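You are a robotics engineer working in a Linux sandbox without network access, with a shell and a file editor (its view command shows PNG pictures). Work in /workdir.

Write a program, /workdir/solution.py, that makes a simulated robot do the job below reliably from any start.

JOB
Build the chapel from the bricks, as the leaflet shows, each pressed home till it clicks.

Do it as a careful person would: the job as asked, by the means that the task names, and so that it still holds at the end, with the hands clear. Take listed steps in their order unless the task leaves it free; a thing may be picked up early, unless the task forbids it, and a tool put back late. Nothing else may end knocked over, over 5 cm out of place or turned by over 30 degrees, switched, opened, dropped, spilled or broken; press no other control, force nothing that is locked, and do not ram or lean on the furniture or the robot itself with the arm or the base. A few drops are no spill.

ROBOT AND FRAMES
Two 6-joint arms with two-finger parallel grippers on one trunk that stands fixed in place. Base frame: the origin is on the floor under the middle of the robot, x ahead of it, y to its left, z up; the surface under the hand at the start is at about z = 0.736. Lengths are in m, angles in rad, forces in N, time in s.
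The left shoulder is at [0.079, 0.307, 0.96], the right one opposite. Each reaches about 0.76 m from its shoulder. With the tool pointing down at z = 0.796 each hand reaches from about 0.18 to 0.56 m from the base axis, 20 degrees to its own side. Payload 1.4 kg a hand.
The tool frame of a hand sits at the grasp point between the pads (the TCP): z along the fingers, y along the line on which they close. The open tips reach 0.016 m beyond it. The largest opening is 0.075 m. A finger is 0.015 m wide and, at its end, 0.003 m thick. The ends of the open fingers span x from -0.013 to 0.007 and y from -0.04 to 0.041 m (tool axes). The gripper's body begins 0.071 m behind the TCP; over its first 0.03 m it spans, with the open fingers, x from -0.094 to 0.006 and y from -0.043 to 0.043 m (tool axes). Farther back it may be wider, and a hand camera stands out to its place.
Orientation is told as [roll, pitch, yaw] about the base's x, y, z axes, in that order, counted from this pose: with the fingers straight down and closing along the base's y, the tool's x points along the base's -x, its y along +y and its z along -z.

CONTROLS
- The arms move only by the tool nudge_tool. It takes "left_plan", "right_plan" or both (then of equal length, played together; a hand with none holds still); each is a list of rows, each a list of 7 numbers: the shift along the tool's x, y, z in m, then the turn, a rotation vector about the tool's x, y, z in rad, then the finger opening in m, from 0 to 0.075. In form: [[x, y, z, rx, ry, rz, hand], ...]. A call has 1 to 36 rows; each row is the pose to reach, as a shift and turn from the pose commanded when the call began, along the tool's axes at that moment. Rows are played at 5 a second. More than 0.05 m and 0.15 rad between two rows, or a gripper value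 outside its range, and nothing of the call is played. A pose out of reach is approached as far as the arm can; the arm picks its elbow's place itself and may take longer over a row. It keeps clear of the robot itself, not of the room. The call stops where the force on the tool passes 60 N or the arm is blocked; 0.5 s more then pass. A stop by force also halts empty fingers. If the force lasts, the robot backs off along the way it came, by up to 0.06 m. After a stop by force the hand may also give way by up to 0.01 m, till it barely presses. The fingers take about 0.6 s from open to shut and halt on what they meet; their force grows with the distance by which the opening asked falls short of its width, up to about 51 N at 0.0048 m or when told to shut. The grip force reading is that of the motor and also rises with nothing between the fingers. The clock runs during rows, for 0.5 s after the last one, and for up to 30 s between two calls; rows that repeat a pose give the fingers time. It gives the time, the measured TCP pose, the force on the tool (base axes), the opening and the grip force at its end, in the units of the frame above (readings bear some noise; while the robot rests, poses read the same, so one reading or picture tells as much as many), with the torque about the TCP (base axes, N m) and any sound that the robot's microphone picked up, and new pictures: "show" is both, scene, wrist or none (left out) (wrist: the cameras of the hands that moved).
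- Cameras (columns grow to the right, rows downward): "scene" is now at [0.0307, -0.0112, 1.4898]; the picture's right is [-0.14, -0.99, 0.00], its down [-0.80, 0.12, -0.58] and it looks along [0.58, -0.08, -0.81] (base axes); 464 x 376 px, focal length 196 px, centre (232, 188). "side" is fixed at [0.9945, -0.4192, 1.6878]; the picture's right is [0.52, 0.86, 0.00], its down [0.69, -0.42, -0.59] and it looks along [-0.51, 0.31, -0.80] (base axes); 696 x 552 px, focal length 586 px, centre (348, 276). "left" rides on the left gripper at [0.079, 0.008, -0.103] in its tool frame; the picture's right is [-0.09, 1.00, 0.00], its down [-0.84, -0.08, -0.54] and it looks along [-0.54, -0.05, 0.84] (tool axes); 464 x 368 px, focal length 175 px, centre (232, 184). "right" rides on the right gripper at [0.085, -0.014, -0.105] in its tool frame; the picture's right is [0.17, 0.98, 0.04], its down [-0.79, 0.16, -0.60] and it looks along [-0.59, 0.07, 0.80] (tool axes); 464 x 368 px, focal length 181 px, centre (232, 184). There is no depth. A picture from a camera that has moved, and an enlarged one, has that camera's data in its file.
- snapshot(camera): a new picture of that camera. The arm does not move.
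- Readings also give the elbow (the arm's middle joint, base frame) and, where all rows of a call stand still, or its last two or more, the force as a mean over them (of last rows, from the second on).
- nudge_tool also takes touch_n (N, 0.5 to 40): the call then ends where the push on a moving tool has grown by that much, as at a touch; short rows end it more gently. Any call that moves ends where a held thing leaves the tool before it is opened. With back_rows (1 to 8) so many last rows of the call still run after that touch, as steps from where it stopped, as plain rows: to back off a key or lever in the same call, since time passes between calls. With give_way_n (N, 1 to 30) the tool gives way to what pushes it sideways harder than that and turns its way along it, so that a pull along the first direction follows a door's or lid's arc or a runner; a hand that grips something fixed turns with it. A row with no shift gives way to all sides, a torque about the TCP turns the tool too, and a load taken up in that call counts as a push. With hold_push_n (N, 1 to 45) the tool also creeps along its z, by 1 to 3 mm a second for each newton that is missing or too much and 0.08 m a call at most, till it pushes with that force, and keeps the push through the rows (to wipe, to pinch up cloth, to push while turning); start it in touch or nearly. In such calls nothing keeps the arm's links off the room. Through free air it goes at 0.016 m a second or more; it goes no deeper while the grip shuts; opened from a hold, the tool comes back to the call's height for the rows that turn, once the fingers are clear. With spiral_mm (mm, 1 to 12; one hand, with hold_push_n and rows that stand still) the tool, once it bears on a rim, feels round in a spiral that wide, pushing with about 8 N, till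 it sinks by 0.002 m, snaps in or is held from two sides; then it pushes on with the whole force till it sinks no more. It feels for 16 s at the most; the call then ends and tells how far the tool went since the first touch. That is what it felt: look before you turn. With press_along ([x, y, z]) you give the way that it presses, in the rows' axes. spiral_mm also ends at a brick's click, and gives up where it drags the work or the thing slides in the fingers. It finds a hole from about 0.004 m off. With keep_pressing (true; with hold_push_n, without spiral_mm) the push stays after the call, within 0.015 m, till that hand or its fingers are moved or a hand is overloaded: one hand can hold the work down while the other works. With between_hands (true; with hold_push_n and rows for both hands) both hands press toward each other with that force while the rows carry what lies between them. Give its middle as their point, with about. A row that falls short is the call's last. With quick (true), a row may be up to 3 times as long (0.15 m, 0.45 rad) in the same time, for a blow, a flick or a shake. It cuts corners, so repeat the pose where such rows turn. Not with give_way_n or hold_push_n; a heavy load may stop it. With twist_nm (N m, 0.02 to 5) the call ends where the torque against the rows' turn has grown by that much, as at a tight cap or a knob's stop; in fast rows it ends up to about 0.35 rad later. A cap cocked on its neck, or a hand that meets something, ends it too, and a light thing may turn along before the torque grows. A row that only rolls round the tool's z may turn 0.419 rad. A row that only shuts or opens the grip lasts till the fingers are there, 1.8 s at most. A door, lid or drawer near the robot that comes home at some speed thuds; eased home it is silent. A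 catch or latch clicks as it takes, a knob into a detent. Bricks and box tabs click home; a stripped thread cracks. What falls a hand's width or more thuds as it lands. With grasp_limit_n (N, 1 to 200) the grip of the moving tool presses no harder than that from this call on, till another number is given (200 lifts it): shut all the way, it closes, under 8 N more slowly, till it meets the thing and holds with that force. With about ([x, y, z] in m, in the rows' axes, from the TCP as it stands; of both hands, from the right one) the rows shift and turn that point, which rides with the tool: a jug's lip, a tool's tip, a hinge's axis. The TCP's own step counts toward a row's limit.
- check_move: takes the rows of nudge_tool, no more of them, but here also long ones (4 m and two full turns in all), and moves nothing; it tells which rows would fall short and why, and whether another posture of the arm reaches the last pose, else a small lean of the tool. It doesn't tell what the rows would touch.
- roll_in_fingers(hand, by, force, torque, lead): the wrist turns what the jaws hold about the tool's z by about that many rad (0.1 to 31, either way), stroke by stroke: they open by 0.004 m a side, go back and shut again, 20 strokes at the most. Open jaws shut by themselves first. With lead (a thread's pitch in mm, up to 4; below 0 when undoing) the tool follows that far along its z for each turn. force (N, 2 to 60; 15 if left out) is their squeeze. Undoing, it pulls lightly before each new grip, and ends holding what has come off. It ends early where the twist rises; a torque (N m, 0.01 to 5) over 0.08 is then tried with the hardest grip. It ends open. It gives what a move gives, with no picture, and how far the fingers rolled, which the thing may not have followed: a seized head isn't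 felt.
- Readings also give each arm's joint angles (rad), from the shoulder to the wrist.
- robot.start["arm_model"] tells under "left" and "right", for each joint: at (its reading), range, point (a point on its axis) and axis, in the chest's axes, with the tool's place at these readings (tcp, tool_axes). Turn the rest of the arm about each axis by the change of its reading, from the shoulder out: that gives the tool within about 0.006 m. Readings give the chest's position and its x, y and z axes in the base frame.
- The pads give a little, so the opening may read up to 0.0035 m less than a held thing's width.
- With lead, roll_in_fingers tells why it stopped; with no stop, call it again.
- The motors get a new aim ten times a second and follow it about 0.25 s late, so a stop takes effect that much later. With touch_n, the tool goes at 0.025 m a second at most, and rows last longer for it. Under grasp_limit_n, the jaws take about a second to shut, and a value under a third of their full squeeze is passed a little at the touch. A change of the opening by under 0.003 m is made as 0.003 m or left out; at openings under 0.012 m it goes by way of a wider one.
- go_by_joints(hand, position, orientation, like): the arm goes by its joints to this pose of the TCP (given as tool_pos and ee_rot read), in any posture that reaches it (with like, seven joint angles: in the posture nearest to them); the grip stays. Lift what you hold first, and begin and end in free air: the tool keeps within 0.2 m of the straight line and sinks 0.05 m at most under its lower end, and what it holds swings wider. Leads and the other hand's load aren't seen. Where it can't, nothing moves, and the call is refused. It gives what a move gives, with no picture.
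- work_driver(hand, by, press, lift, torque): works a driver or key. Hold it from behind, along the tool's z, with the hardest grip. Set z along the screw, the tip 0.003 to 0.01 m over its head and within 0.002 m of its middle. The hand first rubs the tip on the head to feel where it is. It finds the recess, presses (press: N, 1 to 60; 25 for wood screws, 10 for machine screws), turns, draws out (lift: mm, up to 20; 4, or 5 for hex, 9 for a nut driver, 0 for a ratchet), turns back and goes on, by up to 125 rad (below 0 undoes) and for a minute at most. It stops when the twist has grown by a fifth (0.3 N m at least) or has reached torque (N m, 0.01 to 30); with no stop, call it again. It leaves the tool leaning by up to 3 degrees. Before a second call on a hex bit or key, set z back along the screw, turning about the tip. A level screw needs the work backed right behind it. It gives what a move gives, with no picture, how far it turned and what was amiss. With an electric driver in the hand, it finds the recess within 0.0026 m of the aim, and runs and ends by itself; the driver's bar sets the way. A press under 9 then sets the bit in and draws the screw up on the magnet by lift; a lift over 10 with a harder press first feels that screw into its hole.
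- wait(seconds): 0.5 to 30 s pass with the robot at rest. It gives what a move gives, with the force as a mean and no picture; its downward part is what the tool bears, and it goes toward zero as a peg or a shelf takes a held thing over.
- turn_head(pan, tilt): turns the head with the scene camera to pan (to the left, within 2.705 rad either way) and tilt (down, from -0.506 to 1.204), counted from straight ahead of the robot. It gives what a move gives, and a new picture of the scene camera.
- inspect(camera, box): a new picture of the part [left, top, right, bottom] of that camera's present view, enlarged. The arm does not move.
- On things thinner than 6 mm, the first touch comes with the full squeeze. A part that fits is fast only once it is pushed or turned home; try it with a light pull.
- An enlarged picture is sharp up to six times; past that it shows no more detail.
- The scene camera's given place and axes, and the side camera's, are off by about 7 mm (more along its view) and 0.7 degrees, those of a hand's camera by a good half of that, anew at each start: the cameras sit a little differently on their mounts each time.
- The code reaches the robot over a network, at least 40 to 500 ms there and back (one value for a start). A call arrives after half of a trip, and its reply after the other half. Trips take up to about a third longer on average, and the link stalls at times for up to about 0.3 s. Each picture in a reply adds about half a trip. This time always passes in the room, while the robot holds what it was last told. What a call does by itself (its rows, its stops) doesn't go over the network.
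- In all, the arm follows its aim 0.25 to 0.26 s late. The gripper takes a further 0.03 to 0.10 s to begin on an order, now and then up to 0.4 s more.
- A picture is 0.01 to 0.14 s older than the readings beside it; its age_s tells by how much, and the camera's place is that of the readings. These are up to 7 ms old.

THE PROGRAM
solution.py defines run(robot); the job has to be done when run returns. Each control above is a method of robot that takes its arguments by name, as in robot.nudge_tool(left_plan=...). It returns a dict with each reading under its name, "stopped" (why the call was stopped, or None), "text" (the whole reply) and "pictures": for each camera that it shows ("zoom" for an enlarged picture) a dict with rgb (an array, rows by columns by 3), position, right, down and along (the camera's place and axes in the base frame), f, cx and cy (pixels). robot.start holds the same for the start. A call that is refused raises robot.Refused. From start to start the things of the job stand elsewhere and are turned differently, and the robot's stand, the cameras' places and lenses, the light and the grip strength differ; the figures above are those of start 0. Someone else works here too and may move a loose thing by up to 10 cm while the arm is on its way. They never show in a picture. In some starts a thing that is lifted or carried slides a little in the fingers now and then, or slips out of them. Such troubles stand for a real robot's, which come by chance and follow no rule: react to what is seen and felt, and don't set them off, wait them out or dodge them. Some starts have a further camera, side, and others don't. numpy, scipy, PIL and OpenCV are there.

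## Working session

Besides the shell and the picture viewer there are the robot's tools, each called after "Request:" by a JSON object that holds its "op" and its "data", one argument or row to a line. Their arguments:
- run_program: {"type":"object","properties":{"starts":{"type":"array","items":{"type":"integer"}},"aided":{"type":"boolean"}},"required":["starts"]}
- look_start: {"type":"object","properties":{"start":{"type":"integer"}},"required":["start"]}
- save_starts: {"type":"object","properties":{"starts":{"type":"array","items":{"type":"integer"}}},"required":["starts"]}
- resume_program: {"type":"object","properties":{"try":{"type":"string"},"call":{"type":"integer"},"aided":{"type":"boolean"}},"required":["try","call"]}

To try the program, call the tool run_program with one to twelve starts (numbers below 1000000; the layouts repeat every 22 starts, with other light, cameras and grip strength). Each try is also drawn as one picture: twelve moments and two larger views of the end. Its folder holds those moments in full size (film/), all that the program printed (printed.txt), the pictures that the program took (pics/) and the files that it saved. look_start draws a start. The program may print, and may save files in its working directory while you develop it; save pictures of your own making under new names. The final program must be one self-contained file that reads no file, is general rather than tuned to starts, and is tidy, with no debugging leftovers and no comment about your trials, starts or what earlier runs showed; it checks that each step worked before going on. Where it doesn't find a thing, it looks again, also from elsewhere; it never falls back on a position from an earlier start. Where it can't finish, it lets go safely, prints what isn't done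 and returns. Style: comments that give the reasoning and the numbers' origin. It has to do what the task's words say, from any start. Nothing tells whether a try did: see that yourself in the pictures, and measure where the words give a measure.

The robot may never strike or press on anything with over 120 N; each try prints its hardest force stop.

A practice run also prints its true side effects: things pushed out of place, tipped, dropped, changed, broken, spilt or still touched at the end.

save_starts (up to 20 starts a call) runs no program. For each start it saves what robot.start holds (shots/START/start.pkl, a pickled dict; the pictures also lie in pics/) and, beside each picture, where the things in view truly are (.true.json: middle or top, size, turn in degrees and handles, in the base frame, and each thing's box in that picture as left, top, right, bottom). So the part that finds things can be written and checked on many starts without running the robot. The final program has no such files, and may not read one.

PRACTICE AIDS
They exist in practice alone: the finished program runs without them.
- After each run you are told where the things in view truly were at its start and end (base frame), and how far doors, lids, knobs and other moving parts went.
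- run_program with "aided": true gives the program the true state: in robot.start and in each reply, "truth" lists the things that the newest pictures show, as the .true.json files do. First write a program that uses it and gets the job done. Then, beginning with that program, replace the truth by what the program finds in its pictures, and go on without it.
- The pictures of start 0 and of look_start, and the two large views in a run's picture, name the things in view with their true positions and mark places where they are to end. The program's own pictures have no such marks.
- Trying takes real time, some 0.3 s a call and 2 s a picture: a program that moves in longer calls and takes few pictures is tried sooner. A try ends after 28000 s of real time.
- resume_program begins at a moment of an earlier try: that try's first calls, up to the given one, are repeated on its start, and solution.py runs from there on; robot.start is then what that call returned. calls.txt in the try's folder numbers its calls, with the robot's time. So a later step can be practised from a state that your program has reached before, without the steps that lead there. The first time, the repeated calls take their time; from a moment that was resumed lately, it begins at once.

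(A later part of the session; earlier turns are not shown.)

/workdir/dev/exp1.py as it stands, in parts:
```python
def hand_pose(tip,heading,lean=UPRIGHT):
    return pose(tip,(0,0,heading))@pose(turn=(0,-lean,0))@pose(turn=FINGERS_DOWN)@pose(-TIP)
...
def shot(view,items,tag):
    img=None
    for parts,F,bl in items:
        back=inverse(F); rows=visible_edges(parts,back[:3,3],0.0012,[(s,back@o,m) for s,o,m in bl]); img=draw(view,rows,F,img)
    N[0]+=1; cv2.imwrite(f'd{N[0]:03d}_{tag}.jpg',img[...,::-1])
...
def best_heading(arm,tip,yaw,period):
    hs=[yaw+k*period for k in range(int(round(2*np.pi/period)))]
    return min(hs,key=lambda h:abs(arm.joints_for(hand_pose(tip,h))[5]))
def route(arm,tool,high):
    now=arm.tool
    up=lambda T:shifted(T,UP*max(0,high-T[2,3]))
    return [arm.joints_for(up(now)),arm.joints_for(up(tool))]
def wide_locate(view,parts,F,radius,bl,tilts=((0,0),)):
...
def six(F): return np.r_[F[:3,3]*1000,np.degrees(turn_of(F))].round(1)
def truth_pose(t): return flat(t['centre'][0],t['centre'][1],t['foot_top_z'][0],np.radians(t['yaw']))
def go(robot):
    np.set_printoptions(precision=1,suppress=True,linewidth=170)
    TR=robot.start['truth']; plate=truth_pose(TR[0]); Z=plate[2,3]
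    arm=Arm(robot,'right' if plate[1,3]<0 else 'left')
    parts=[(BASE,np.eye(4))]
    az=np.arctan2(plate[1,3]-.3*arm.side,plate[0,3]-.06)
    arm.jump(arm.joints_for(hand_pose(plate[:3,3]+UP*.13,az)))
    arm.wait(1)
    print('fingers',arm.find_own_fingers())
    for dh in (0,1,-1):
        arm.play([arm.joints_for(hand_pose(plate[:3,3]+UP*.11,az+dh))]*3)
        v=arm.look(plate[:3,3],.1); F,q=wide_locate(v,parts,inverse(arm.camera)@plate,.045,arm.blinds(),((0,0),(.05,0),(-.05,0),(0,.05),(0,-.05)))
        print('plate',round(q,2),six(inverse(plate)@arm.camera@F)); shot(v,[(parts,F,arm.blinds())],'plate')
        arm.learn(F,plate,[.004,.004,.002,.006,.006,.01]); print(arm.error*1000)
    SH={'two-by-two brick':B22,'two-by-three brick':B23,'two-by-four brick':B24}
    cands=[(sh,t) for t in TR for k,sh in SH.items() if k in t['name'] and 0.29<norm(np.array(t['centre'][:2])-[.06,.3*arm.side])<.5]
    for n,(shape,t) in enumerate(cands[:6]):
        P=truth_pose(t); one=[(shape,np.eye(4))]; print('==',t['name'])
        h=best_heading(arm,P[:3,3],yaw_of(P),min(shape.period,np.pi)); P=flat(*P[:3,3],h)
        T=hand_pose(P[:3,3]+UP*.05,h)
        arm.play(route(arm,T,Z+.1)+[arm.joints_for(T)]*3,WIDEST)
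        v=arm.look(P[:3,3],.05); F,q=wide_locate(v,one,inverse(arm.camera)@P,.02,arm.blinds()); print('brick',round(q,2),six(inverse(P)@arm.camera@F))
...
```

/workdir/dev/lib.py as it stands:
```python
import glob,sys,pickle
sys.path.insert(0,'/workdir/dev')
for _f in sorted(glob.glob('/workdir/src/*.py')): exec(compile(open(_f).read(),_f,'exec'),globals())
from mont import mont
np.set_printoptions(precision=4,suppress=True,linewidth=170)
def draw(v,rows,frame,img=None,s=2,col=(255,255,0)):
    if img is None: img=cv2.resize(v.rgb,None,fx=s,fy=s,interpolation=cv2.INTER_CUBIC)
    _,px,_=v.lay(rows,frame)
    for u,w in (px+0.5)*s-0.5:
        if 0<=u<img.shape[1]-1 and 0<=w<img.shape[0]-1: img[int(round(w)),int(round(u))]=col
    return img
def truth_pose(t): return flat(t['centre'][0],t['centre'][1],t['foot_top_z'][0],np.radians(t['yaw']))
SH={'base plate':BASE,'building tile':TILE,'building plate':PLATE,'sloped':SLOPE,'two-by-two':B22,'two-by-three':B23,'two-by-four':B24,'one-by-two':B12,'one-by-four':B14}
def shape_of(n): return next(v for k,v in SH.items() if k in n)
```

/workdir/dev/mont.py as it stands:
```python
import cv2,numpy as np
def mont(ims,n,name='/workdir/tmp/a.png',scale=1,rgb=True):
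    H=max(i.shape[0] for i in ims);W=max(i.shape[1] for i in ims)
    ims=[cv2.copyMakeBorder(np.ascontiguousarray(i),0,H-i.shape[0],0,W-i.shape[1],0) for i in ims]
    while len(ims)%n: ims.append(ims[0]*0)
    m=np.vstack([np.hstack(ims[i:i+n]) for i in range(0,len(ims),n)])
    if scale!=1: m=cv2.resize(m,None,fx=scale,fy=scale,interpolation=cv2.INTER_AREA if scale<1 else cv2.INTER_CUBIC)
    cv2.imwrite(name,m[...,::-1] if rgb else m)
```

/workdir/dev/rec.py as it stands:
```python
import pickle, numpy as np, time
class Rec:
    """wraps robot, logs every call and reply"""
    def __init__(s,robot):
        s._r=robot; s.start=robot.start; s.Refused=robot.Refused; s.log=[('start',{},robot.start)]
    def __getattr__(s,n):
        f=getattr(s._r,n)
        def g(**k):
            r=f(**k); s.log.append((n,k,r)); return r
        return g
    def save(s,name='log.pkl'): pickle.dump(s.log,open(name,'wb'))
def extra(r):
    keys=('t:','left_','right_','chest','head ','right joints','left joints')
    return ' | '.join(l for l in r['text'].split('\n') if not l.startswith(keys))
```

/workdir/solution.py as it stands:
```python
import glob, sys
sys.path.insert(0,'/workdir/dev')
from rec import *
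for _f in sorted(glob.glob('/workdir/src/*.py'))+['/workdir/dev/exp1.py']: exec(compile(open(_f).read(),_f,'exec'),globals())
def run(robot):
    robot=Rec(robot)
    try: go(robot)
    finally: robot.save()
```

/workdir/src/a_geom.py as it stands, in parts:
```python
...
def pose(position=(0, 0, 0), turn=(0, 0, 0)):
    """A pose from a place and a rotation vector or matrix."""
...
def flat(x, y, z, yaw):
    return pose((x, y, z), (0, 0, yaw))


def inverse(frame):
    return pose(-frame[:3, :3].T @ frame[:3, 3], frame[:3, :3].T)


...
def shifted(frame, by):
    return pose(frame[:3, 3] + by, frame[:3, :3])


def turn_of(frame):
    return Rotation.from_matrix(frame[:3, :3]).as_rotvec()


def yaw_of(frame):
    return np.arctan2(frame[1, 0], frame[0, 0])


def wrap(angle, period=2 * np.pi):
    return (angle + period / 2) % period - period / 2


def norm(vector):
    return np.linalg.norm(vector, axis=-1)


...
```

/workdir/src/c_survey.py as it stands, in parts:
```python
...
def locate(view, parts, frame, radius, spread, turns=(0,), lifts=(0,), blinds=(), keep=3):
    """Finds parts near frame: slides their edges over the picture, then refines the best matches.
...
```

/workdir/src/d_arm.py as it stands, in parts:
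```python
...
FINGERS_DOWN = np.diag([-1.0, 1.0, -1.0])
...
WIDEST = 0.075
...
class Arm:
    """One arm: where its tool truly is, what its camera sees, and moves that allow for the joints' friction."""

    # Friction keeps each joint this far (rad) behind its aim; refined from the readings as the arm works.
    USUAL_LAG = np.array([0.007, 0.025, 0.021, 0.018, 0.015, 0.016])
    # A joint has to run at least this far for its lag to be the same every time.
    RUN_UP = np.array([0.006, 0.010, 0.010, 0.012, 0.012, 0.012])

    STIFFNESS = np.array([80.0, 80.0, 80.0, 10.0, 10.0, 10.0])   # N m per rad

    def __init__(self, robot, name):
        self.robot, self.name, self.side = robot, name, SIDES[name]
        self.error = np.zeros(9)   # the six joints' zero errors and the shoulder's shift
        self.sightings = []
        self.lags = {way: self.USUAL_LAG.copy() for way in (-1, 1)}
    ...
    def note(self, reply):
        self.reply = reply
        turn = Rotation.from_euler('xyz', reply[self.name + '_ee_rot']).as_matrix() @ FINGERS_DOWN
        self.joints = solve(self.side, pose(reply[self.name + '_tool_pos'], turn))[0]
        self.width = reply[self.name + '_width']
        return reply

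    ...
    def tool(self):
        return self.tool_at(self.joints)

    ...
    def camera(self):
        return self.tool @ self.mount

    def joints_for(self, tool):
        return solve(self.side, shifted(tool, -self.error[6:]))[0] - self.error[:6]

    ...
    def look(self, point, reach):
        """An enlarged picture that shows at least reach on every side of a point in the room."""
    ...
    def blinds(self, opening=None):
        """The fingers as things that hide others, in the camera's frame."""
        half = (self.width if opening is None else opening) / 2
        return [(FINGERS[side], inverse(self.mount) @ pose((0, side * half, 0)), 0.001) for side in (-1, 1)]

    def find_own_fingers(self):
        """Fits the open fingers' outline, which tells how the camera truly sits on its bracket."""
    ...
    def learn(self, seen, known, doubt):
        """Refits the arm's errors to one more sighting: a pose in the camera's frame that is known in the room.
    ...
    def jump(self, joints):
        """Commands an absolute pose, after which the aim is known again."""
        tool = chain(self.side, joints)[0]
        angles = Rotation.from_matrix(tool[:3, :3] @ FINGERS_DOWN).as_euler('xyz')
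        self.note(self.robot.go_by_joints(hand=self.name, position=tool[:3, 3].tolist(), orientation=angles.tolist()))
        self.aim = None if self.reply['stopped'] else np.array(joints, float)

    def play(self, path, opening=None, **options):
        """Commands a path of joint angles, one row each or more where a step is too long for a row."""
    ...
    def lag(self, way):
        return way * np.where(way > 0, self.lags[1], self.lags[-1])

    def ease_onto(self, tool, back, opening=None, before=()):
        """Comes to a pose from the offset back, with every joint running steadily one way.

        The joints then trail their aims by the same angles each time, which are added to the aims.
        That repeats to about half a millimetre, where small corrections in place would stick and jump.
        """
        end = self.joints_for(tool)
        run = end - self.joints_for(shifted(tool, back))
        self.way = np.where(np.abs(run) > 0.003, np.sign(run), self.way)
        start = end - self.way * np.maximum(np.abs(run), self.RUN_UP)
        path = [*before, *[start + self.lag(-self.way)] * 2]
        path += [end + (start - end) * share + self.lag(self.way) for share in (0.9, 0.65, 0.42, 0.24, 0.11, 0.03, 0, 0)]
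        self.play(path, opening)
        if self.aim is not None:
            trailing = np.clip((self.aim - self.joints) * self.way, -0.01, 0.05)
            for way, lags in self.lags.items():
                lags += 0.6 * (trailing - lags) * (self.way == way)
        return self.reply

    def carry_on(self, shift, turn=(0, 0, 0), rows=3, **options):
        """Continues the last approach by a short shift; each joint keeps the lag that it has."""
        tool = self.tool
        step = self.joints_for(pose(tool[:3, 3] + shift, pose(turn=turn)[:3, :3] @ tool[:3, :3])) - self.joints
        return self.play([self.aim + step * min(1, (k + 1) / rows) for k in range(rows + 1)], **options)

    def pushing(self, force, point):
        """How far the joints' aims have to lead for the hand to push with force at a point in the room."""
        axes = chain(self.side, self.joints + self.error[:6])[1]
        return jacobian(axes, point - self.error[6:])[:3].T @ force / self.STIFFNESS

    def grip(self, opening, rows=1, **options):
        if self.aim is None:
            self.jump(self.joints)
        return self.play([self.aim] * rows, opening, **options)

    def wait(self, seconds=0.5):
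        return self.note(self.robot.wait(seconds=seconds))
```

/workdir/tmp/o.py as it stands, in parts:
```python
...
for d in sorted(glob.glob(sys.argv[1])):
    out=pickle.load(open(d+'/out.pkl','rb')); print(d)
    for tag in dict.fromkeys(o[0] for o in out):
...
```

```bash
cd /workdir; grep -v '^brick\|^\[' runs/011_start16/printed.txt | tr -s ' ' | cut -c1-120 | head -62; grep -A4 '^==' runs/011_start9/printed.txt | tr -s ' ' | sed -n 1,18p
```

```text
fingers True
plate 0.96 [ 1.8 7. 1. 1. -1.3 0.9]
plate 0.92 [-1.1 -1.5 -0.2 -0.2 0.2 0.2]
plate 0.93 [-0.6 1.6 -0. 0.6 -0.1 0.1]
== brown two-by-two brick
 at grip 0.92 [-6.8 -0.5 -3.4 0.8 0.2 -0.5] miss [ 6.6 1.4 1.6 0.1 1. -0.1]
 at grip 0.93 [-2.6 -1.1 -1.1 1. -0.1 -0. ] miss [ 2.5 -1.1 0.3 0. 0.6 -0. ]
 shut 0.0308 55.1 
 held 0.89 [-0.2 -1.3 0.7 0. -0.7 -0.1] [ 2.3 -0.2 22.5 1. 14.1 -0. ]
 hover 0.91 0.90 [-0.9 -4.5 16.8 -0.1 -0.4 0.1] pl [-1.9 -4.2 0.8] jm [ 0. -4. -3. -3. -2. -2.] [ 1. 1. 1. -1. 1. 1.]
 hover 0.91 0.91 [-0.8 0.1 7.3 0.3 -0.2 -0.2] pl [-0.2 -0.2 0.2] jm [-1. -5. 8. 6. -2. 6.] [ 1. 1. 1. -1. 1. 1.]
 hover 0.92 0.91 [-0.8 -0.2 6.9 0.3 0.1 0.2] pl [ 0. -0. -0.1] jm [-3. -1. 2. -1. -6. -6.] [ 1. 1. 1. -1. 1. 1.]
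 touch 0.91 0.91 [-0.4 -0.5 4. 0.2 0. 0.1] pl [-0.1 0. 0.2] 
 4 0.90 0.91 [-0.2 -0.4 3.9 0.4 0. -0.1] pl [ 0.4 -0.2 -0.4] [0.5 0. 7.6] 
 8 0.91 0.91 [-0.1 -0.4 3.9 0.1 -0.1 -0.3] pl [ 0.3 -0.4 -0.3] [-0.8 -1.3 10.9] 
 12 0.90 0.91 [-0.2 -0.5 3.9 0.1 0. -0.3] pl [ 0.2 -0.2 -0.3] [-2.1 -0.8 16.2] 
 16 0.90 0.91 [-0.3 -0.5 4. 0. -0. -0.4] pl [ 0.4 -0.1 -0.7] [-1.9 -1.8 21.2] 
 20 0.90 0.91 [-0.2 -0.5 4. -0. -0.1 -0.4] pl [ 0.9 -0.5 -0.4] [-1.4 -1.5 24.7] 
 24 0.90 0.91 [-0.1 -0.4 3.9 0.1 -0.2 -0.5] pl [ 2.6 -1.1 -1.8] [-1.3 -1.1 27.4] 
 28 0.90 0.91 [-0.3 -0.5 4. -0.1 -0.3 -0.7] pl [ 1.5 -1.1 -2.7] [-1. -0.7 31.5] 
 32 0.90 0.91 [-0.1 -0.5 3.9 -0.1 -0.6 -0.8] pl [ 0.2 -0.2 -0.4] [-1.2 -1.8 32.4] 
 36 0.90 0.91 [-0. -0.4 3.9 0.1 -0.8 -0.8] pl [ 0.3 -0.3 -0.8] [-1.6 -2. 35.3] 
 relax 0.90 0.88 [15.8 0. 4.3 1.8 -1.1 0.1] pl [8.6 4.1 6.3] 
 open 0.87 0.92 [11.1 0.3 7. -0.4 0.8 -1.4] pl [ 0.7 -0. 1.1] 
== grey two-by-three brick
 at grip 0.95 [-2.6 0.1 -1.5 1. 0.7 -0.3] miss [ 1.9 1.5 0.8 -0.4 0.5 0.3]
 at grip 0.95 [ 2.6 0.6 2.8 0.6 -0.4 0.1] miss [-2.8 0.7 -2. 0.1 -0.5 0. ]
 shut 0.0304 55.3 
 held 0.92 [-0. 0.4 0.4 -0. -0.1 0. ] [ 8.2 -0.2 25.3 0.6 15.1 0. ]
 hover 0.92 0.85 [-16.6 -0.4 14.3 0.9 0. 0.3] pl [-15.7 1.7 -1.9] jm [-3. 6. 1. 3. 5. -1.] [ 1. 1. 1. -1. 1. 1.]
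 hover 0.93 0.86 [1.3 2.2 5.4 0.2 0.1 0.3] pl [-0.3 0.3 0.5] jm [ 2. 4. -0. 1. -7. -3.] [ 1. 1. 1. -1. 1. 1.]
 hover 0.93 0.85 [2.1 1.8 7.1 0.3 0. 0.5] pl [0.2 0.3 0.1] jm [ 5. 0. -2. -3. -1. -3.] [ 1. 1. 1. -1. 1. 1.]
 touch 0.93 0.85 [ 1.7 1.9 4.5 0. -0. 0.4] pl [-0.1 0. -0.3] 
 4 0.93 0.86 [1.7 2. 4.6 0. 0. 0.3] pl [ 0.3 -0.3 -0.2] [-0.9 0.3 8. ] 
 8 0.93 0.85 [ 1.9 2.1 4.5 0.1 -0.1 -0. ] pl [ 0.1 -0.1 -0.2] [-0.7 0.1 11.3] 
 12 0.93 0.85 [ 1.9 2.1 4.5 0.1 -0.1 -0. ] pl [ 0.3 0. -0.3] [-2.3 -0.2 20.2] 
 16 0.93 0.86 [ 2. 2. 4.4 0.1 -0.2 -0. ] pl [ 0.3 -0.7 -0.2] [-1.3 -0.7 22.6] 
 20 0.93 0.86 [ 1.9 2. 4.4 -0.1 -0.3 -0.1] pl [ 1.2 -1. -0.9] [-2. -1.2 26.7] 
 24 0.93 0.85 [ 2. 2. 4.3 -0.1 -0.3 -0.1] pl [ 2.9 -1.9 -3.8] [-1.2 -0.3 27.5] 
 28 0.93 0.86 [ 2. 2. 4.4 -0. -0.3 -0. ] pl [ 0.4 -0.6 -0.7] [-1.8 -1. 30.7] 
 32 0.93 0.86 [ 1.9 2. 4.4 -0.3 -0.2 -0.1] pl [ 0.3 0. -0.3] [-1.7 -0.7 34.5] 
 36 0.93 0.86 [ 2. 1.9 4.3 -0.4 -0.1 -0.1] pl [ 0.2 -0.4 -0.3] [-2.3 -1.4 37.4] 
 relax 0.93 0.58 [ 2. 1.9 10.6 -2. -1.3 -1.4] pl [-5.3 3. 0.9] 
 open 0.93 0.61 [-2.7 2. 5. 0.2 -2. -0.1] pl [-5. 2.4 3.7] 
== white two-by-four brick
 at grip 0.9 [-92.9 -58.2 85.1 0.6 -1.5 -3.5] miss [ 70.6 -56.2 -105.8 0.4 -2. 3.7]
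 at grip 0.91 [-92.9 -58.4 85.1 0.7 -1.5 -3.4] miss [ 69.9 -58.1 -105.8 0.3 -2. 3.5]
 shut 0.0 42.3 
 held 0.43 [-6. -5.8 -4.4 0.8 5.1 1.5] [-49.9 56.5 133.8 -0.6 21.4 -4.9]
 hover 0.36 0.80 [ 2.8 2.7 10.8 1.6 2. 0.9] pl [5.8 2. 1.6] jm [ 3. 6. -6. -5. 2. 4.] [ 1. 1. 1. -1. 1. 1.]
 hover 0.36 0.80 [ 0.3 3. 8.3 -0.6 -0.7 0.1] pl [-0.3 -0.2 0.1] jm [-2. 4. -5. -2. -8. -5.] [ 1. 1. 1. -1. 1. 1.]
 hover 0.38 0.80 [-0.1 2.9 7.9 0.4 0.8 0.1] pl [ 0.2 -0.1 -0.2] jm [2. 0. 1. 2. 3. 0.] [ 1. 1. 1. -1. 1. 1.]
 touch 0.37 0.79 [ 4.3 3.2 4.1 -0.2 -0. -0.2] pl [ 0.2 -0.1 0.1] 
 4 0.76 0.70 [ -9.9 -2.6 -11.9 -2.2 2. 0.1] pl [-0.3 -0.7 -0.3] [ 0.2 -0.6 0.9] 
 8 0.63 0.61 [-29.6 -2.8 -27. -5. 6.9 0.6] pl [0.2 0.2 0.2] [-0.2 -0.1 1.1] 
 12 0.63 0.40 [-63.5 5.4 -45.7 -0.2 13.6 2.5] pl [-1.1 0.3 1. ] [ 0.1 -0.2 -0.2] 
 16 0.43 0.23 [-84.6 7.2 -56. 1.3 16.9 2.4] pl [ 0.8 -1.5 -1. ] [-0.2 -0.5 0.2] 
 20 0.03 0.17 [-101.6 3.6 -67.7 1.6 21.7 2.4] pl [ 6.4 -6.2 0.5] [0.8 0.4 0.4] 
 24 0.02 0.18 [-129.3 -8.8 -75.4 -4.3 27.4 0.6] pl [-3. -3.5 1.7] [0. 0.2 0.7] 
 28 0.02 0.19 [-164.7 -2.6 -78.3 -1. 33.6 2. ] pl [-4. -2.9 -0.9] [ 0.3 -0.3 0.3] 
 32 0.03 0.21 [-201.7 0.3 -75.5 -1.3 39.3 2. ] pl [2.1 3.3 0. ] [0.1 0.1 0.9] 
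 36 0.03 0.00 [-227.1 10.1 -74.1 -0.2 43.3 2.7] pl [0. 0. 0.] [-0.5 0. 1.3] 
== brown two-by-two brick
brick 0.98 [-3.2 0.5 -2.9 -0.3 0.6 -0.2]
 at grip 0.96 [-5.1 3.2 -3.3 1.1 0.4 0.8] miss [ 5.7 3.6 1.6 -0.5 1. -0.2]
 at grip 0.96 [-1.9 2.6 -1.2 1.3 -0.2 -0.1] miss [ 1.6 1.8 0.7 -0.5 0.3 0.2]
 shut 0.0307 56.8 
--
== grey two-by-three brick
brick 0.91 [ 3.3 -1.7 -3.1 -0.5 -0.8 0. ]
 at grip 0.91 [1.3 0.9 2.2 0.9 1.1 0.1] miss [ 0.4 1.8 -2.6 -0.4 0.1 -0.2]
 at grip 0.92 [ 2.2 2.2 1.5 1. 0.6 -0.2] miss [-2.2 2.1 -1. -0.3 -0.4 0.4]
 shut 0.0304 56.4 
--
== white two-by-four brick
brick 0.2 [-48.8 24.4 -2.5 -7.3 -0.6 -12.2]
 at grip 0.16 [-0.4 3.8 22.2 2.7 4.5 -0.4] miss [ -4.6 2. -14.8 -0.5 0.1 -0.1]
 at grip 0.16 [-5.4 4.7 24.6 -5.7 0. -0.3] miss [ -3.8 4.5 -20.7 -0.6 0.1 0.1]
 shut 0.0 41.9 
--
```

```bash
cd /workdir; python3 - <<'EOF'
s=open('src/d_arm.py').read()
s=s.replace("RUN_UP = np.array([0.006, 0.010, 0.010, 0.012, 0.012, 0.012])","RUN_UP = np.array([0.012, 0.025, 0.025, 0.025, 0.025, 0.025])")
s=s.replace("(0.9, 0.65, 0.42, 0.24, 0.11, 0.03, 0, 0)","(0.8, 0.55, 0.3, 0.1, 0, 0)").replace("lags += 0.6 *","lags += 0.5 *")
open('src/d_arm.py','w').write(s)
s=open('dev/exp1.py').read()
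a=s.index("def go(robot)")
open('dev/expbase.py','w').write(s[:a]+'''
class Bench:
    def __init__(s,robot):
        np.set_printoptions(precision=1,suppress=True,linewidth=170)
        s.TR=robot.start['truth']; s.plate=plate=truth_pose(s.TR[0]); s.Z=plate[2,3]
        s.arm=arm=Arm(robot,'right' if plate[1,3]<0 else 'left')
        s.other=o=Arm(robot,'left' if arm.side<0 else 'right'); robot.go_by_joints(hand=o.name,position=[0.12,o.side*0.57,1.0],orientation=[0,0,o.side*1.35])
        s.parts=[(BASE,np.eye(4))]; s.used=[]
        s.calibrate(arm)
    def calibrate(s,arm):
        plate=s.plate
        az=np.arctan2(plate[1,3]-.3*arm.side,plate[0,3]-.06)
        arm.jump(arm.joints_for(hand_pose(plate[:3,3]+UP*.13,az))); arm.wait(1)
        assert arm.find_own_fingers()
        for dh in (0,-arm.side*.7):
            arm.play([arm.joints_for(hand_pose(plate[:3,3]+UP*.11,az+dh))]*3)
            v=arm.look(plate[:3,3],.1); F,q=wide_locate(v,s.parts,inverse(arm.camera)@plate,.045,arm.blinds(),((0,0),(.05,0),(-.05,0),(0,.05),(0,-.05)))
            arm.learn(F,plate,[.004,.004,.002,.006,.006,.01])
    def pick(s,key,depth=.008):
        arm=s.arm; Z=s.Z
        SH={'two-by-two brick':B22,'two-by-three brick':B23,'two-by-four brick':B24,'one-by-two':B12,'one-by-four':B14,'tile':TILE,'building plate':PLATE,'sloped':SLOPE}
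        shape=s.shape=SH[key]
        t=min([t for t in s.TR if key in t['name'] and t not in s.used and t['centre'][1]*arm.side>0.05],key=lambda t:abs(norm(np.array(t['centre'][:2])-[.06,.3*arm.side])-.4)); s.used.append(t)
        P=truth_pose(t); one=s.one=[(shape,np.eye(4))]; s.w=2*shape.half[1]
        h=best_heading(arm,P[:3,3],yaw_of(P),min(shape.period,np.pi)); P=flat(*P[:3,3],h)
        T=hand_pose(P[:3,3]+UP*.05,h)
        arm.play(route(arm,T,Z+.1)+[arm.joints_for(T)]*3,WIDEST)
        v=arm.look(P[:3,3],.05); F,q=wide_locate(v,one,inverse(arm.camera)@P,.02,arm.blinds())
        arm.learn(F,P,[.004,.004,.002,.02,.02,.02]); P=arm.camera@F; P=flat(*P[:3,3],yaw_of(P))
        for k in range(2):
            T=hand_pose(P[:3,3]+UP*(depth+.015*(k==0)),yaw_of(P)); arm.ease_onto(T,UP*.015,s.w+.024)
            v=arm.look(P[:3,3]+UP*.01,.04); F,q=locate(v,one,inverse(arm.camera)@P,.005,(.005,)*3+(.05,)*3,blinds=arm.blinds())
            P=arm.camera@F; P=flat(*P[:3,3],yaw_of(P))
        arm.grip(0); arm.play([arm.joints_for(shifted(arm.tool,UP*.06))]*2)
        v=arm.look(arm.tool[:3,3],.04); s.H,q=locate(v,one,F,.005,(.005,)*3+(.08,)*3,blinds=arm.blinds(s.w)); print('held',t['name'],round(q,2),six(arm.mount@s.H@pose(turn=FINGERS_DOWN)))
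    def aim_slot(s,slot):
        hh=best_heading(s.arm,(s.plate@slot)[:3,3],yaw_of(s.plate),np.pi)
        s.slot=slot@flat(0,0,0,np.pi) if abs(wrap(hh-yaw_of(s.plate)))>1 else slot
        T=s.want(pose(UP*.02)); s.arm.ease_onto(T,UP*.01,before=route(s.arm,T,s.Z+.1)); s.see(.007)
    def want(s,off): return s.plate@s.slot@off@inverse(s.arm.mount@s.H)
    def see(s,rad=.005,tag=None):
        arm=s.arm
        v=arm.look(arm.tool[:3,3],.045); s.H,qh=locate(v,s.one,s.H,.003,(.003,)*3+(.05,)*3,blinds=arm.blinds(s.w),keep=1)
        bl=arm.blinds(s.w)+[(s.shape,s.H,.001)]
        F,q=locate(v,s.parts,inverse(arm.camera)@s.plate,rad,(.005,)*3+(.05,)*3,blinds=bl,keep=2); old=s.plate; s.plate=arm.camera@F
        s.rel=inverse(F@s.slot)@s.H; s.q=(qh,q); s.moved=six(inverse(old)@s.plate)
        if tag: shot(v,[(s.one,s.H,arm.blinds(s.w)),(s.parts,F,bl)],tag)
        return np.r_[s.rel[:3,3]*1000,np.degrees(turn_of(s.rel))]
''')
open('dev/exp2.py','w').write('''
def go(robot):
    b=Bench(robot); arm=b.arm; rng=np.random.default_rng(0); out=[]
    b.pick('two-by-two brick' if b.Z<.74 else 'two-by-three brick')
    b.aim_slot(flat(0 if b.shape is B22 else .008,0,THIN,0))
    for k in range(50):
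        off=rng.uniform(-.7,.7,2)/1000+[.0003,0]
        T=b.want(pose((*off,.0065))); arm.ease_onto(T,UP*.01); jm=(arm.joints-arm.joints_for(T))*1000*arm.way; e0=b.see()
        r=arm.carry_on(-UP*.007,rows=3); e1=b.see(tag='peck' if k<2 else None)
        out.append((off*1000,jm,e0,e1,b.moved,r[arm.name+'_wrist_force'],r.get('heard')))
        pickle.dump(out,open('out.pkl','wb'))
        if r.get('heard'): break
        arm.play([arm.aim+(arm.joints_for(shifted(arm.tool,UP*.02))-arm.joints)-2*arm.lag(arm.way)*[0,1,0,1,0,0]])
''')
s=open('solution.py').read().replace("['/workdir/dev/exp1.py']","['/workdir/dev/expbase.py','/workdir/dev/exp2.py']")
open('solution.py','w').write(s)
EOF
cat > tmp/o2.py <<'EOF'
import sys; sys.path.insert(0,'dev')
from lib import *
np.set_printoptions(precision=2)
for d in sorted(glob.glob(sys.argv[1])):
    out=pickle.load(open(d+'/out.pkl','rb')); print(d,len(out),[o[-1] for o in out if o[-1]])
    off,jm,e0,e1,mv,F=[np.array([o[i] for o in out]) for i in range(6)]
    print('jm sd',jm[2:].std(0),'hover err',(e0[2:,:2]-off[2:]).mean(0),(e0[2:,:2]-off[2:]).std(0),e0[2:,2:].std(0),'drift',(e1-e0).mean(0),(e1-e0).std(0),'F',F.mean(0))
    for i in np.argsort(e1[:,2]): print(' '.join('%5.2f'%x for x in e1[i]),end=' | ' if list(np.argsort(e1[:,2])).index(i)%3<2 else '\n')
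    print()
EOF
```

```text
(no output)
```

Request:
{"op": "run_program", "data": {
  "starts": [9,16],
  "aided": true
}}

```text
start 9: the program ran to its end; ended at 352 s after 269 calls; force stops 0; side effects: chapel is still touched; picture: runs/012_start9/film.png
truly, at the start (base frame, m): green base plate middle [0.348, -0.049, 0.738], turned -143.0 degrees; beige two-by-two building tile middle [0.487, -0.59, 0.736], turned 22.0 degrees; brown two-by-two brick middle [0.379, -0.338, 0.744], turned -71.0 degrees; grey two-by-three brick middle [0.205, -0.486, 0.744], turned 105.0 degrees; grey two-by-three brick middle [0.515, -0.32, 0.744], turned -63.0 degrees; blue two-by-three brick middle [0.601, -0.212, 0.744], turned 157.0 degrees; brown two-by-two brick middle [0.264, -0.384, 0.744], turned 81.0 degrees; purple two-by-three brick middle [0.463, 0.018, 0.744], turned 2.0 degrees; white two-by-four brick middle [0.34, -0.447, 0.744], turned 64.0 degrees; white two-by-four brick middle [0.437, -0.123, 0.744], turned 91.0 degrees; red two-by-three sloped brick middle [0.668, 0.009, 0.744], turned -71.0 degrees; white two-by-two brick middle [0.509, 0.308, 0.744], turned -172.0 degrees; red two-by-three sloped brick middle [0.517, -0.166, 0.744], turned -137.0 degrees; light blue two-by-two brick middle [0.57, 0.055, 0.744], turned -92.0 degrees; red two-by-two building plate middle [0.545, -0.512, 0.738], turned 109.0 degrees; yellow one-by-two brick middle [0.362, 0.248, 0.744], turned -18.0 degrees
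truly, at the end (base frame, m): green base plate middle [0.332, -0.054, 0.745], turned -144.0 degrees; beige two-by-two building tile middle [0.487, -0.59, 0.736], turned 22.0 degrees; brown two-by-two brick middle [0.332, -0.053, 0.761], turned -54.0 degrees; grey two-by-three brick middle [0.205, -0.486, 0.744], turned 105.0 degrees; grey two-by-three brick middle [0.515, -0.32, 0.744], turned -63.0 degrees; blue two-by-three brick middle [0.601, -0.212, 0.744], turned 157.0 degrees; brown two-by-two brick middle [0.264, -0.384, 0.744], turned 81.0 degrees; purple two-by-three brick middle [0.463, 0.018, 0.744], turned 2.0 degrees; white two-by-four brick middle [0.34, -0.447, 0.744], turned 64.0 degrees; white two-by-four brick middle [0.437, -0.123, 0.744], turned 91.0 degrees; red two-by-three sloped brick middle [0.668, 0.009, 0.744], turned -71.0 degrees; white two-by-two brick middle [0.509, 0.308, 0.744], turned -172.0 degrees; red two-by-three sloped brick middle [0.517, -0.166, 0.744], turned -137.0 degrees; light blue two-by-two brick middle [0.57, 0.055, 0.744], turned -92.0 degrees; red two-by-two building plate middle [0.545, -0.512, 0.738], turned 109.0 degrees; yellow one-by-two brick middle [0.362, 0.248, 0.744], turned -18.0 degrees
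held brown two-by-two brick 0.96 [ 2.4 -0.1 22.9  0.3 14.7 -0.7]

start 16: the program ran to its end; ended at 310 s after 269 calls; force stops 0; side effects: chapel is still touched; picture: runs/012_start16/film.png
truly, at the start (base frame, m): green base plate middle [0.344, -0.069, 0.75], turned -118.0 degrees; beige two-by-two building tile middle [0.411, -0.429, 0.748], turned 11.0 degrees; brown two-by-two brick middle [0.343, -0.379, 0.756], turned -3.0 degrees; grey two-by-three brick middle [0.522, -0.183, 0.756], turned -160.0 degrees; grey two-by-three brick middle [0.447, 0.12, 0.756], turned -123.0 degrees; blue two-by-three brick middle [0.476, 0.006, 0.756], turned -95.0 degrees; brown two-by-two brick middle [0.792, 0.353, 0.756], turned -149.0 degrees; purple two-by-three brick middle [0.548, -0.095, 0.756], turned -122.0 degrees; white two-by-four brick middle [0.335, 0.089, 0.756], turned -108.0 degrees; white two-by-four brick middle [0.661, 0.046, 0.756], turned -76.0 degrees; red two-by-three sloped brick middle [0.552, 0.088, 0.756], turned 83.0 degrees; white two-by-two brick middle [0.506, -0.283, 0.756], turned -140.0 degrees; red two-by-three sloped brick middle [0.564, 0.01, 0.756], turned 86.0 degrees; light blue two-by-two brick middle [0.476, -0.13, 0.756], turned 152.0 degrees; red two-by-two building plate middle [0.438, -0.183, 0.75], turned 68.0 degrees; yellow one-by-two brick middle [0.603, -0.045, 0.756], turned 126.0 degrees
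truly, at the end (base frame, m): green base plate middle [0.345, -0.054, 0.764], turned -120.0 degrees; beige two-by-two building tile middle [0.411, -0.429, 0.748], turned 11.0 degrees; brown two-by-two brick middle [0.343, -0.379, 0.756], turned -3.0 degrees; grey two-by-three brick middle [0.341, -0.061, 0.78], turned -120.0 degrees; grey two-by-three brick middle [0.447, 0.12, 0.756], turned -123.0 degrees; blue two-by-three brick middle [0.476, 0.006, 0.756], turned -95.0 degrees; brown two-by-two brick middle [0.792, 0.353, 0.756], turned -149.0 degrees; purple two-by-three brick middle [0.548, -0.095, 0.756], turned -122.0 degrees; white two-by-four brick middle [0.335, 0.089, 0.756], turned -108.0 degrees; white two-by-four brick middle [0.661, 0.046, 0.756], turned -76.0 degrees; red two-by-three sloped brick middle [0.552, 0.088, 0.756], turned 83.0 degrees; white two-by-two brick middle [0.506, -0.283, 0.756], turned -140.0 degrees; red two-by-three sloped brick middle [0.564, 0.01, 0.756], turned 86.0 degrees; light blue two-by-two brick middle [0.476, -0.13, 0.756], turned 152.0 degrees; red two-by-two building plate middle [0.438, -0.183, 0.75], turned 68.0 degrees; yellow one-by-two brick middle [0.603, -0.045, 0.756], turned 126.0 degrees
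held grey two-by-three brick 0.91 [ 4.  -0.3 23.5  0.9 14.5 -0. ]
```

```bash
cd /workdir; python3 tmp/o2.py 'runs/012*'
```

```text
runs/012_start16 50 []
jm sd [1.37 2.52 3.04 3.33 2.32 2.33] hover err [-0.11 -0.08] [0.49 0.43] [0.89 0.16 0.16 0.04] drift [ 0.   -0.   -0.29 -0.07 -0.12 -0.01] [0.15 0.09 0.71 0.21 0.24 0.04] F [-0.18 -0.71  3.51]
 0.21 -0.00  3.27 -0.07  0.30 -0.03 |  0.24 -0.00  3.32 -0.13  0.15 -0.01 |  0.21 -0.02  3.33  0.11  0.00 -0.01
 0.25  0.01  3.36 -0.02 -0.14  0.01 |  0.25  0.02  3.41  0.14  0.18  0.01 |  0.25 -0.02  3.44 -0.18  0.06 -0.02
 0.22 -0.00  3.45 -0.07  0.31 -0.03 |  0.26 -0.01  3.45 -0.16 -0.07 -0.02 |  0.25  0.05  3.45 -0.02 -0.17  0.07
 0.23  0.03  3.46  0.10  0.31  0.01 |  0.28  0.01  3.47  0.23 -0.11  0.03 |  0.25  0.00  3.47  0.02  0.04 -0.03
 0.25  0.00  3.48  0.13  0.04 -0.02 |  0.22  0.01  3.48  0.14 -0.11  0.01 |  0.22  0.00  3.48  0.01  0.06 -0.01
 0.22  0.01  3.48 -0.04 -0.18  0.00 |  0.23  0.01  3.48  0.23  0.08 -0.01 |  0.23  0.00  3.49  0.16  0.08 -0.01
 0.23  0.01  3.49 -0.13  0.13  0.00 |  0.20 -0.01  3.50  0.11 -0.08 -0.03 |  0.21  0.02  3.50 -0.02 -0.07  0.01
 0.21 -0.02  3.50  0.16 -0.00 -0.02 |  0.22  0.01  3.50  0.17 -0.00 -0.00 |  0.23 -0.01  3.51 -0.29  0.12 -0.03
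 0.23  0.01  3.52  0.05  0.16  0.01 |  0.22  0.03  3.52 -0.01  0.06  0.03 |  0.22 -0.00  3.52 -0.09  0.00 -0.00
 0.18  0.03  3.53 -0.20  0.04  0.04 |  0.22 -0.03  3.53 -0.30  0.13 -0.04 |  0.20 -0.01  3.53 -0.15  0.07  0.00
 0.19 -0.01  3.53  0.08 -0.04 -0.03 |  0.20 -0.00  3.55 -0.00  0.14 -0.01 |  0.21  0.02  3.55 -0.00  0.17 -0.01
 0.22  0.02  3.55  0.18  0.05  0.00 |  0.21 -0.01  3.55 -0.27 -0.07  0.00 |  0.23 -0.03  3.55 -0.02  0.27 -0.02
 0.21  0.03  3.56 -0.15 -0.04  0.02 |  0.18  0.04  3.56  0.19 -0.01  0.02 |  0.20 -0.01  3.56 -0.09  0.26  0.01
 0.19  0.01  3.56  0.02 -0.14 -0.01 |  0.23  0.01  3.58  0.12 -0.22 -0.00 |  0.24  0.03  3.60  0.05  0.24  0.01
 0.19  0.00  3.62  0.05  0.05  0.00 |  1.10  0.43  4.21  0.09  0.05  0.04 |  0.99 -0.43  4.22  0.16 -0.00  0.06
-0.52  0.12  4.22  0.05 -0.42 -0.10 | -0.68  0.26  4.24 -0.17 -0.34 -0.16 | -0.49  0.85  4.30 -0.15 -0.21 -0.11
 0.38  0.87  4.30 -0.14 -0.21 -0.04 | -0.74 -0.04  4.33 -0.10 -0.11 -0.14 | 
runs/012_start9 50 []
jm sd [1.41 2.03 3.17 3.42 1.58 2.29] hover err [ 0.15 -0.  ] [0.42 0.44] [0.29 0.12 0.17 0.05] drift [ 0.02 -0.   -0.18  0.   -0.16 -0.03] [0.16 0.11 0.61 0.16 0.24 0.06] F [-0.26 -0.66  3.26]
 0.68  0.11  2.82  0.18 -0.26 -0.03 |  0.58  0.10  2.87  0.10  0.01  0.02 |  0.66  0.13  2.87 -0.07  0.02  0.00
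 0.59  0.12  2.90 -0.15 -0.09  0.04 |  0.51  0.12  2.93  0.05 -0.10  0.06 |  0.57  0.12  2.95  0.19 -0.10  0.04
 0.53  0.10  2.95  0.16 -0.13 -0.03 |  0.53  0.09  2.96 -0.17 -0.03 -0.04 |  0.52  0.07  2.96 -0.12  0.14 -0.08
 0.54  0.12  2.97  0.09 -0.08  0.08 |  0.43  0.07  2.97 -0.18  0.05 -0.04 |  0.48  0.08  2.97 -0.22  0.19 -0.01
 0.57  0.11  2.97  0.13 -0.22  0.02 |  0.48  0.06  2.98  0.07 -0.05 -0.04 |  0.50  0.12  2.98  0.13 -0.08  0.01
 0.52  0.07  2.99 -0.04 -0.12 -0.07 |  0.55  0.10  2.99  0.13  0.20 -0.00 |  0.58  0.10  2.99  0.12 -0.23 -0.06
 0.54  0.13  3.00 -0.09 -0.00 -0.00 |  0.44  0.08  3.00  0.04  0.10 -0.00 |  0.64  0.10  3.00 -0.11 -0.28  0.02
 0.50  0.06  3.01 -0.09  0.07 -0.10 |  0.58  0.14  3.02  0.09  0.07  0.08 |  0.59  0.10  3.02 -0.06  0.03 -0.05
 0.52  0.09  3.03  0.01  0.22 -0.04 |  0.48  0.07  3.04  0.02 -0.17 -0.04 |  0.52  0.09  3.04  0.12 -0.15 -0.00
 0.54  0.09  3.04 -0.08 -0.15 -0.05 |  0.56  0.15  3.06  0.01  0.16  0.11 |  0.49  0.07  3.07 -0.07  0.22 -0.05
 0.50  0.09  3.07 -0.01  0.03 -0.04 |  0.54  0.10  3.09 -0.19  0.31 -0.01 |  0.53  0.13  3.12  0.18 -0.10  0.05
 0.59  0.05  3.12 -0.11  0.05 -0.14 |  0.60  0.12  3.14  0.09 -0.25 -0.01 |  0.52  0.09  3.14 -0.06  0.10 -0.07
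 0.56  0.11  3.16 -0.02 -0.18 -0.03 |  0.60  0.15  3.16  0.19  0.12  0.04 |  0.47  0.11  3.18  0.23 -0.07 -0.02
 0.53  0.08  3.19 -0.06 -0.11 -0.06 |  0.49  0.11  3.19 -0.17  0.12 -0.03 |  0.54  0.10  3.19  0.01 -0.23 -0.01
 0.52  0.12  3.20 -0.12 -0.01  0.05 |  0.49  0.09  3.21  0.03 -0.12 -0.10 |  0.45  0.12  3.22  0.08  0.33  0.04
 0.53  0.12  3.24  0.10  0.15 -0.02 |  0.47  0.11  3.27  0.08  0.13  0.01 |  0.51  0.10  3.34 -0.19  0.06 -0.08
 0.56  0.10  3.42 -0.08 -0.26 -0.10 |  6.31 -0.84  4.28 -0.09 -0.33  0.08 | 
```

View /workdir/start0/pics/000_side.png

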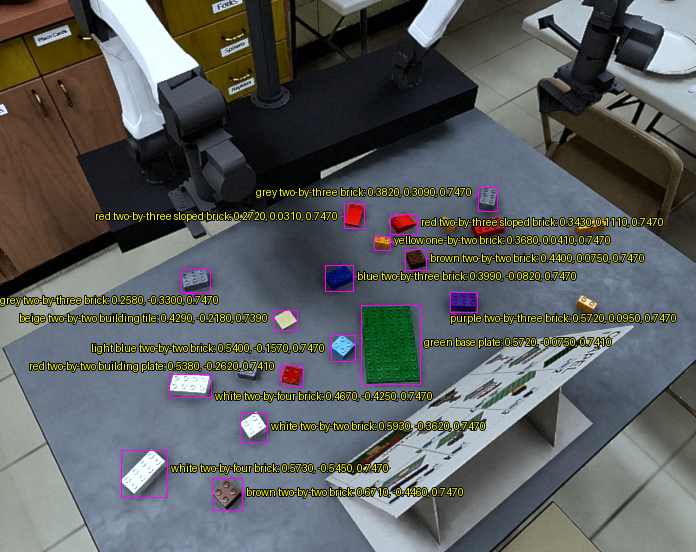

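```bash
cd /workdir; cat > dev/exp2.py <<'EOF'
def go(robot):
    b=Bench(robot); arm=b.arm
    for n,(key,slot) in enumerate((('two-by-two brick',flat(0,0,THIN,0)),('two-by-three brick',flat(.024,.032,THIN,0)),('two-by-four brick',flat(0,-.032,THIN,0)))):
        b.pick(key); b.aim_slot(slot)
        off=([.003,.003],[.0012,-.0008],[-.0008,.0008])[n]
        for k in range(2): T=b.want(pose((*off,.0065))); arm.ease_onto(T,UP*.01); e0=b.see()
        r=arm.carry_on(-UP*.005,rows=3); print('touch',b.see(),r[arm.name+'_wrist_force'])
        if n==0:
            base=arm.aim.copy(); pt=(b.plate@b.slot)[:3,3]
            for fz in (1,7):
                for d in ((1,0),(-1,0),(0,1),(0,-1)):
                    for amp in (2,):
                        lat=b.plate[:3,:3]@(*d,0)
                        dq=arm.joints_for(shifted(arm.tool,lat*.003))-arm.joints
                        r=arm.play([arm.joints+dq+arm.lag(np.sign(dq))*np.minimum(1,np.abs(dq)/.003)*[1,0,1,1,1,0]+arm.lag(np.ones(6))*[0,1,0,0,0,0]+arm.pushing(-UP*fz+lat*fz*.2,pt)]*3)
                        print(fz,d,b.see(),'plate moved',b.moved,r[arm.name+'_wrist_force'],extra(r))
            arm.play([arm.joints_for(shifted(arm.tool,UP*.025))])
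            for k in range(2): T=b.want(pose((.001,.001,.0065))); arm.ease_onto(T,UP*.01); e0=b.see()
            r=arm.carry_on(-UP*.004,rows=3); print('touch',b.see(),r[arm.name+'_wrist_force'])
        t0=r['t']
        r=arm.note(robot.nudge_tool(**{arm.name+'_plan':[[0,0,0,0,0,0,0]]*5},hold_push_n=15,spiral_mm=3,press_along=(arm.tool[:3,:3].T@-UP).tolist())); arm.aim=None
        print('spiral',round(r['t']-t0,1),b.see(.007,'sp'),'plate moved',b.moved,r[arm.name+'_wrist_force'],extra(r))
        r=arm.note(robot.nudge_tool(**{arm.name+'_plan':[[0,0,0,0,0,0,0.04]]*2})); print('open',b.see(),r[arm.name+'_wrist_force'],extra(r)); arm.opening=.04
        arm.jump(arm.joints_for(shifted(arm.tool,UP*.05))); b.parts.append((b.shape,b.slot))
EOF
```

```text
(no output)
```

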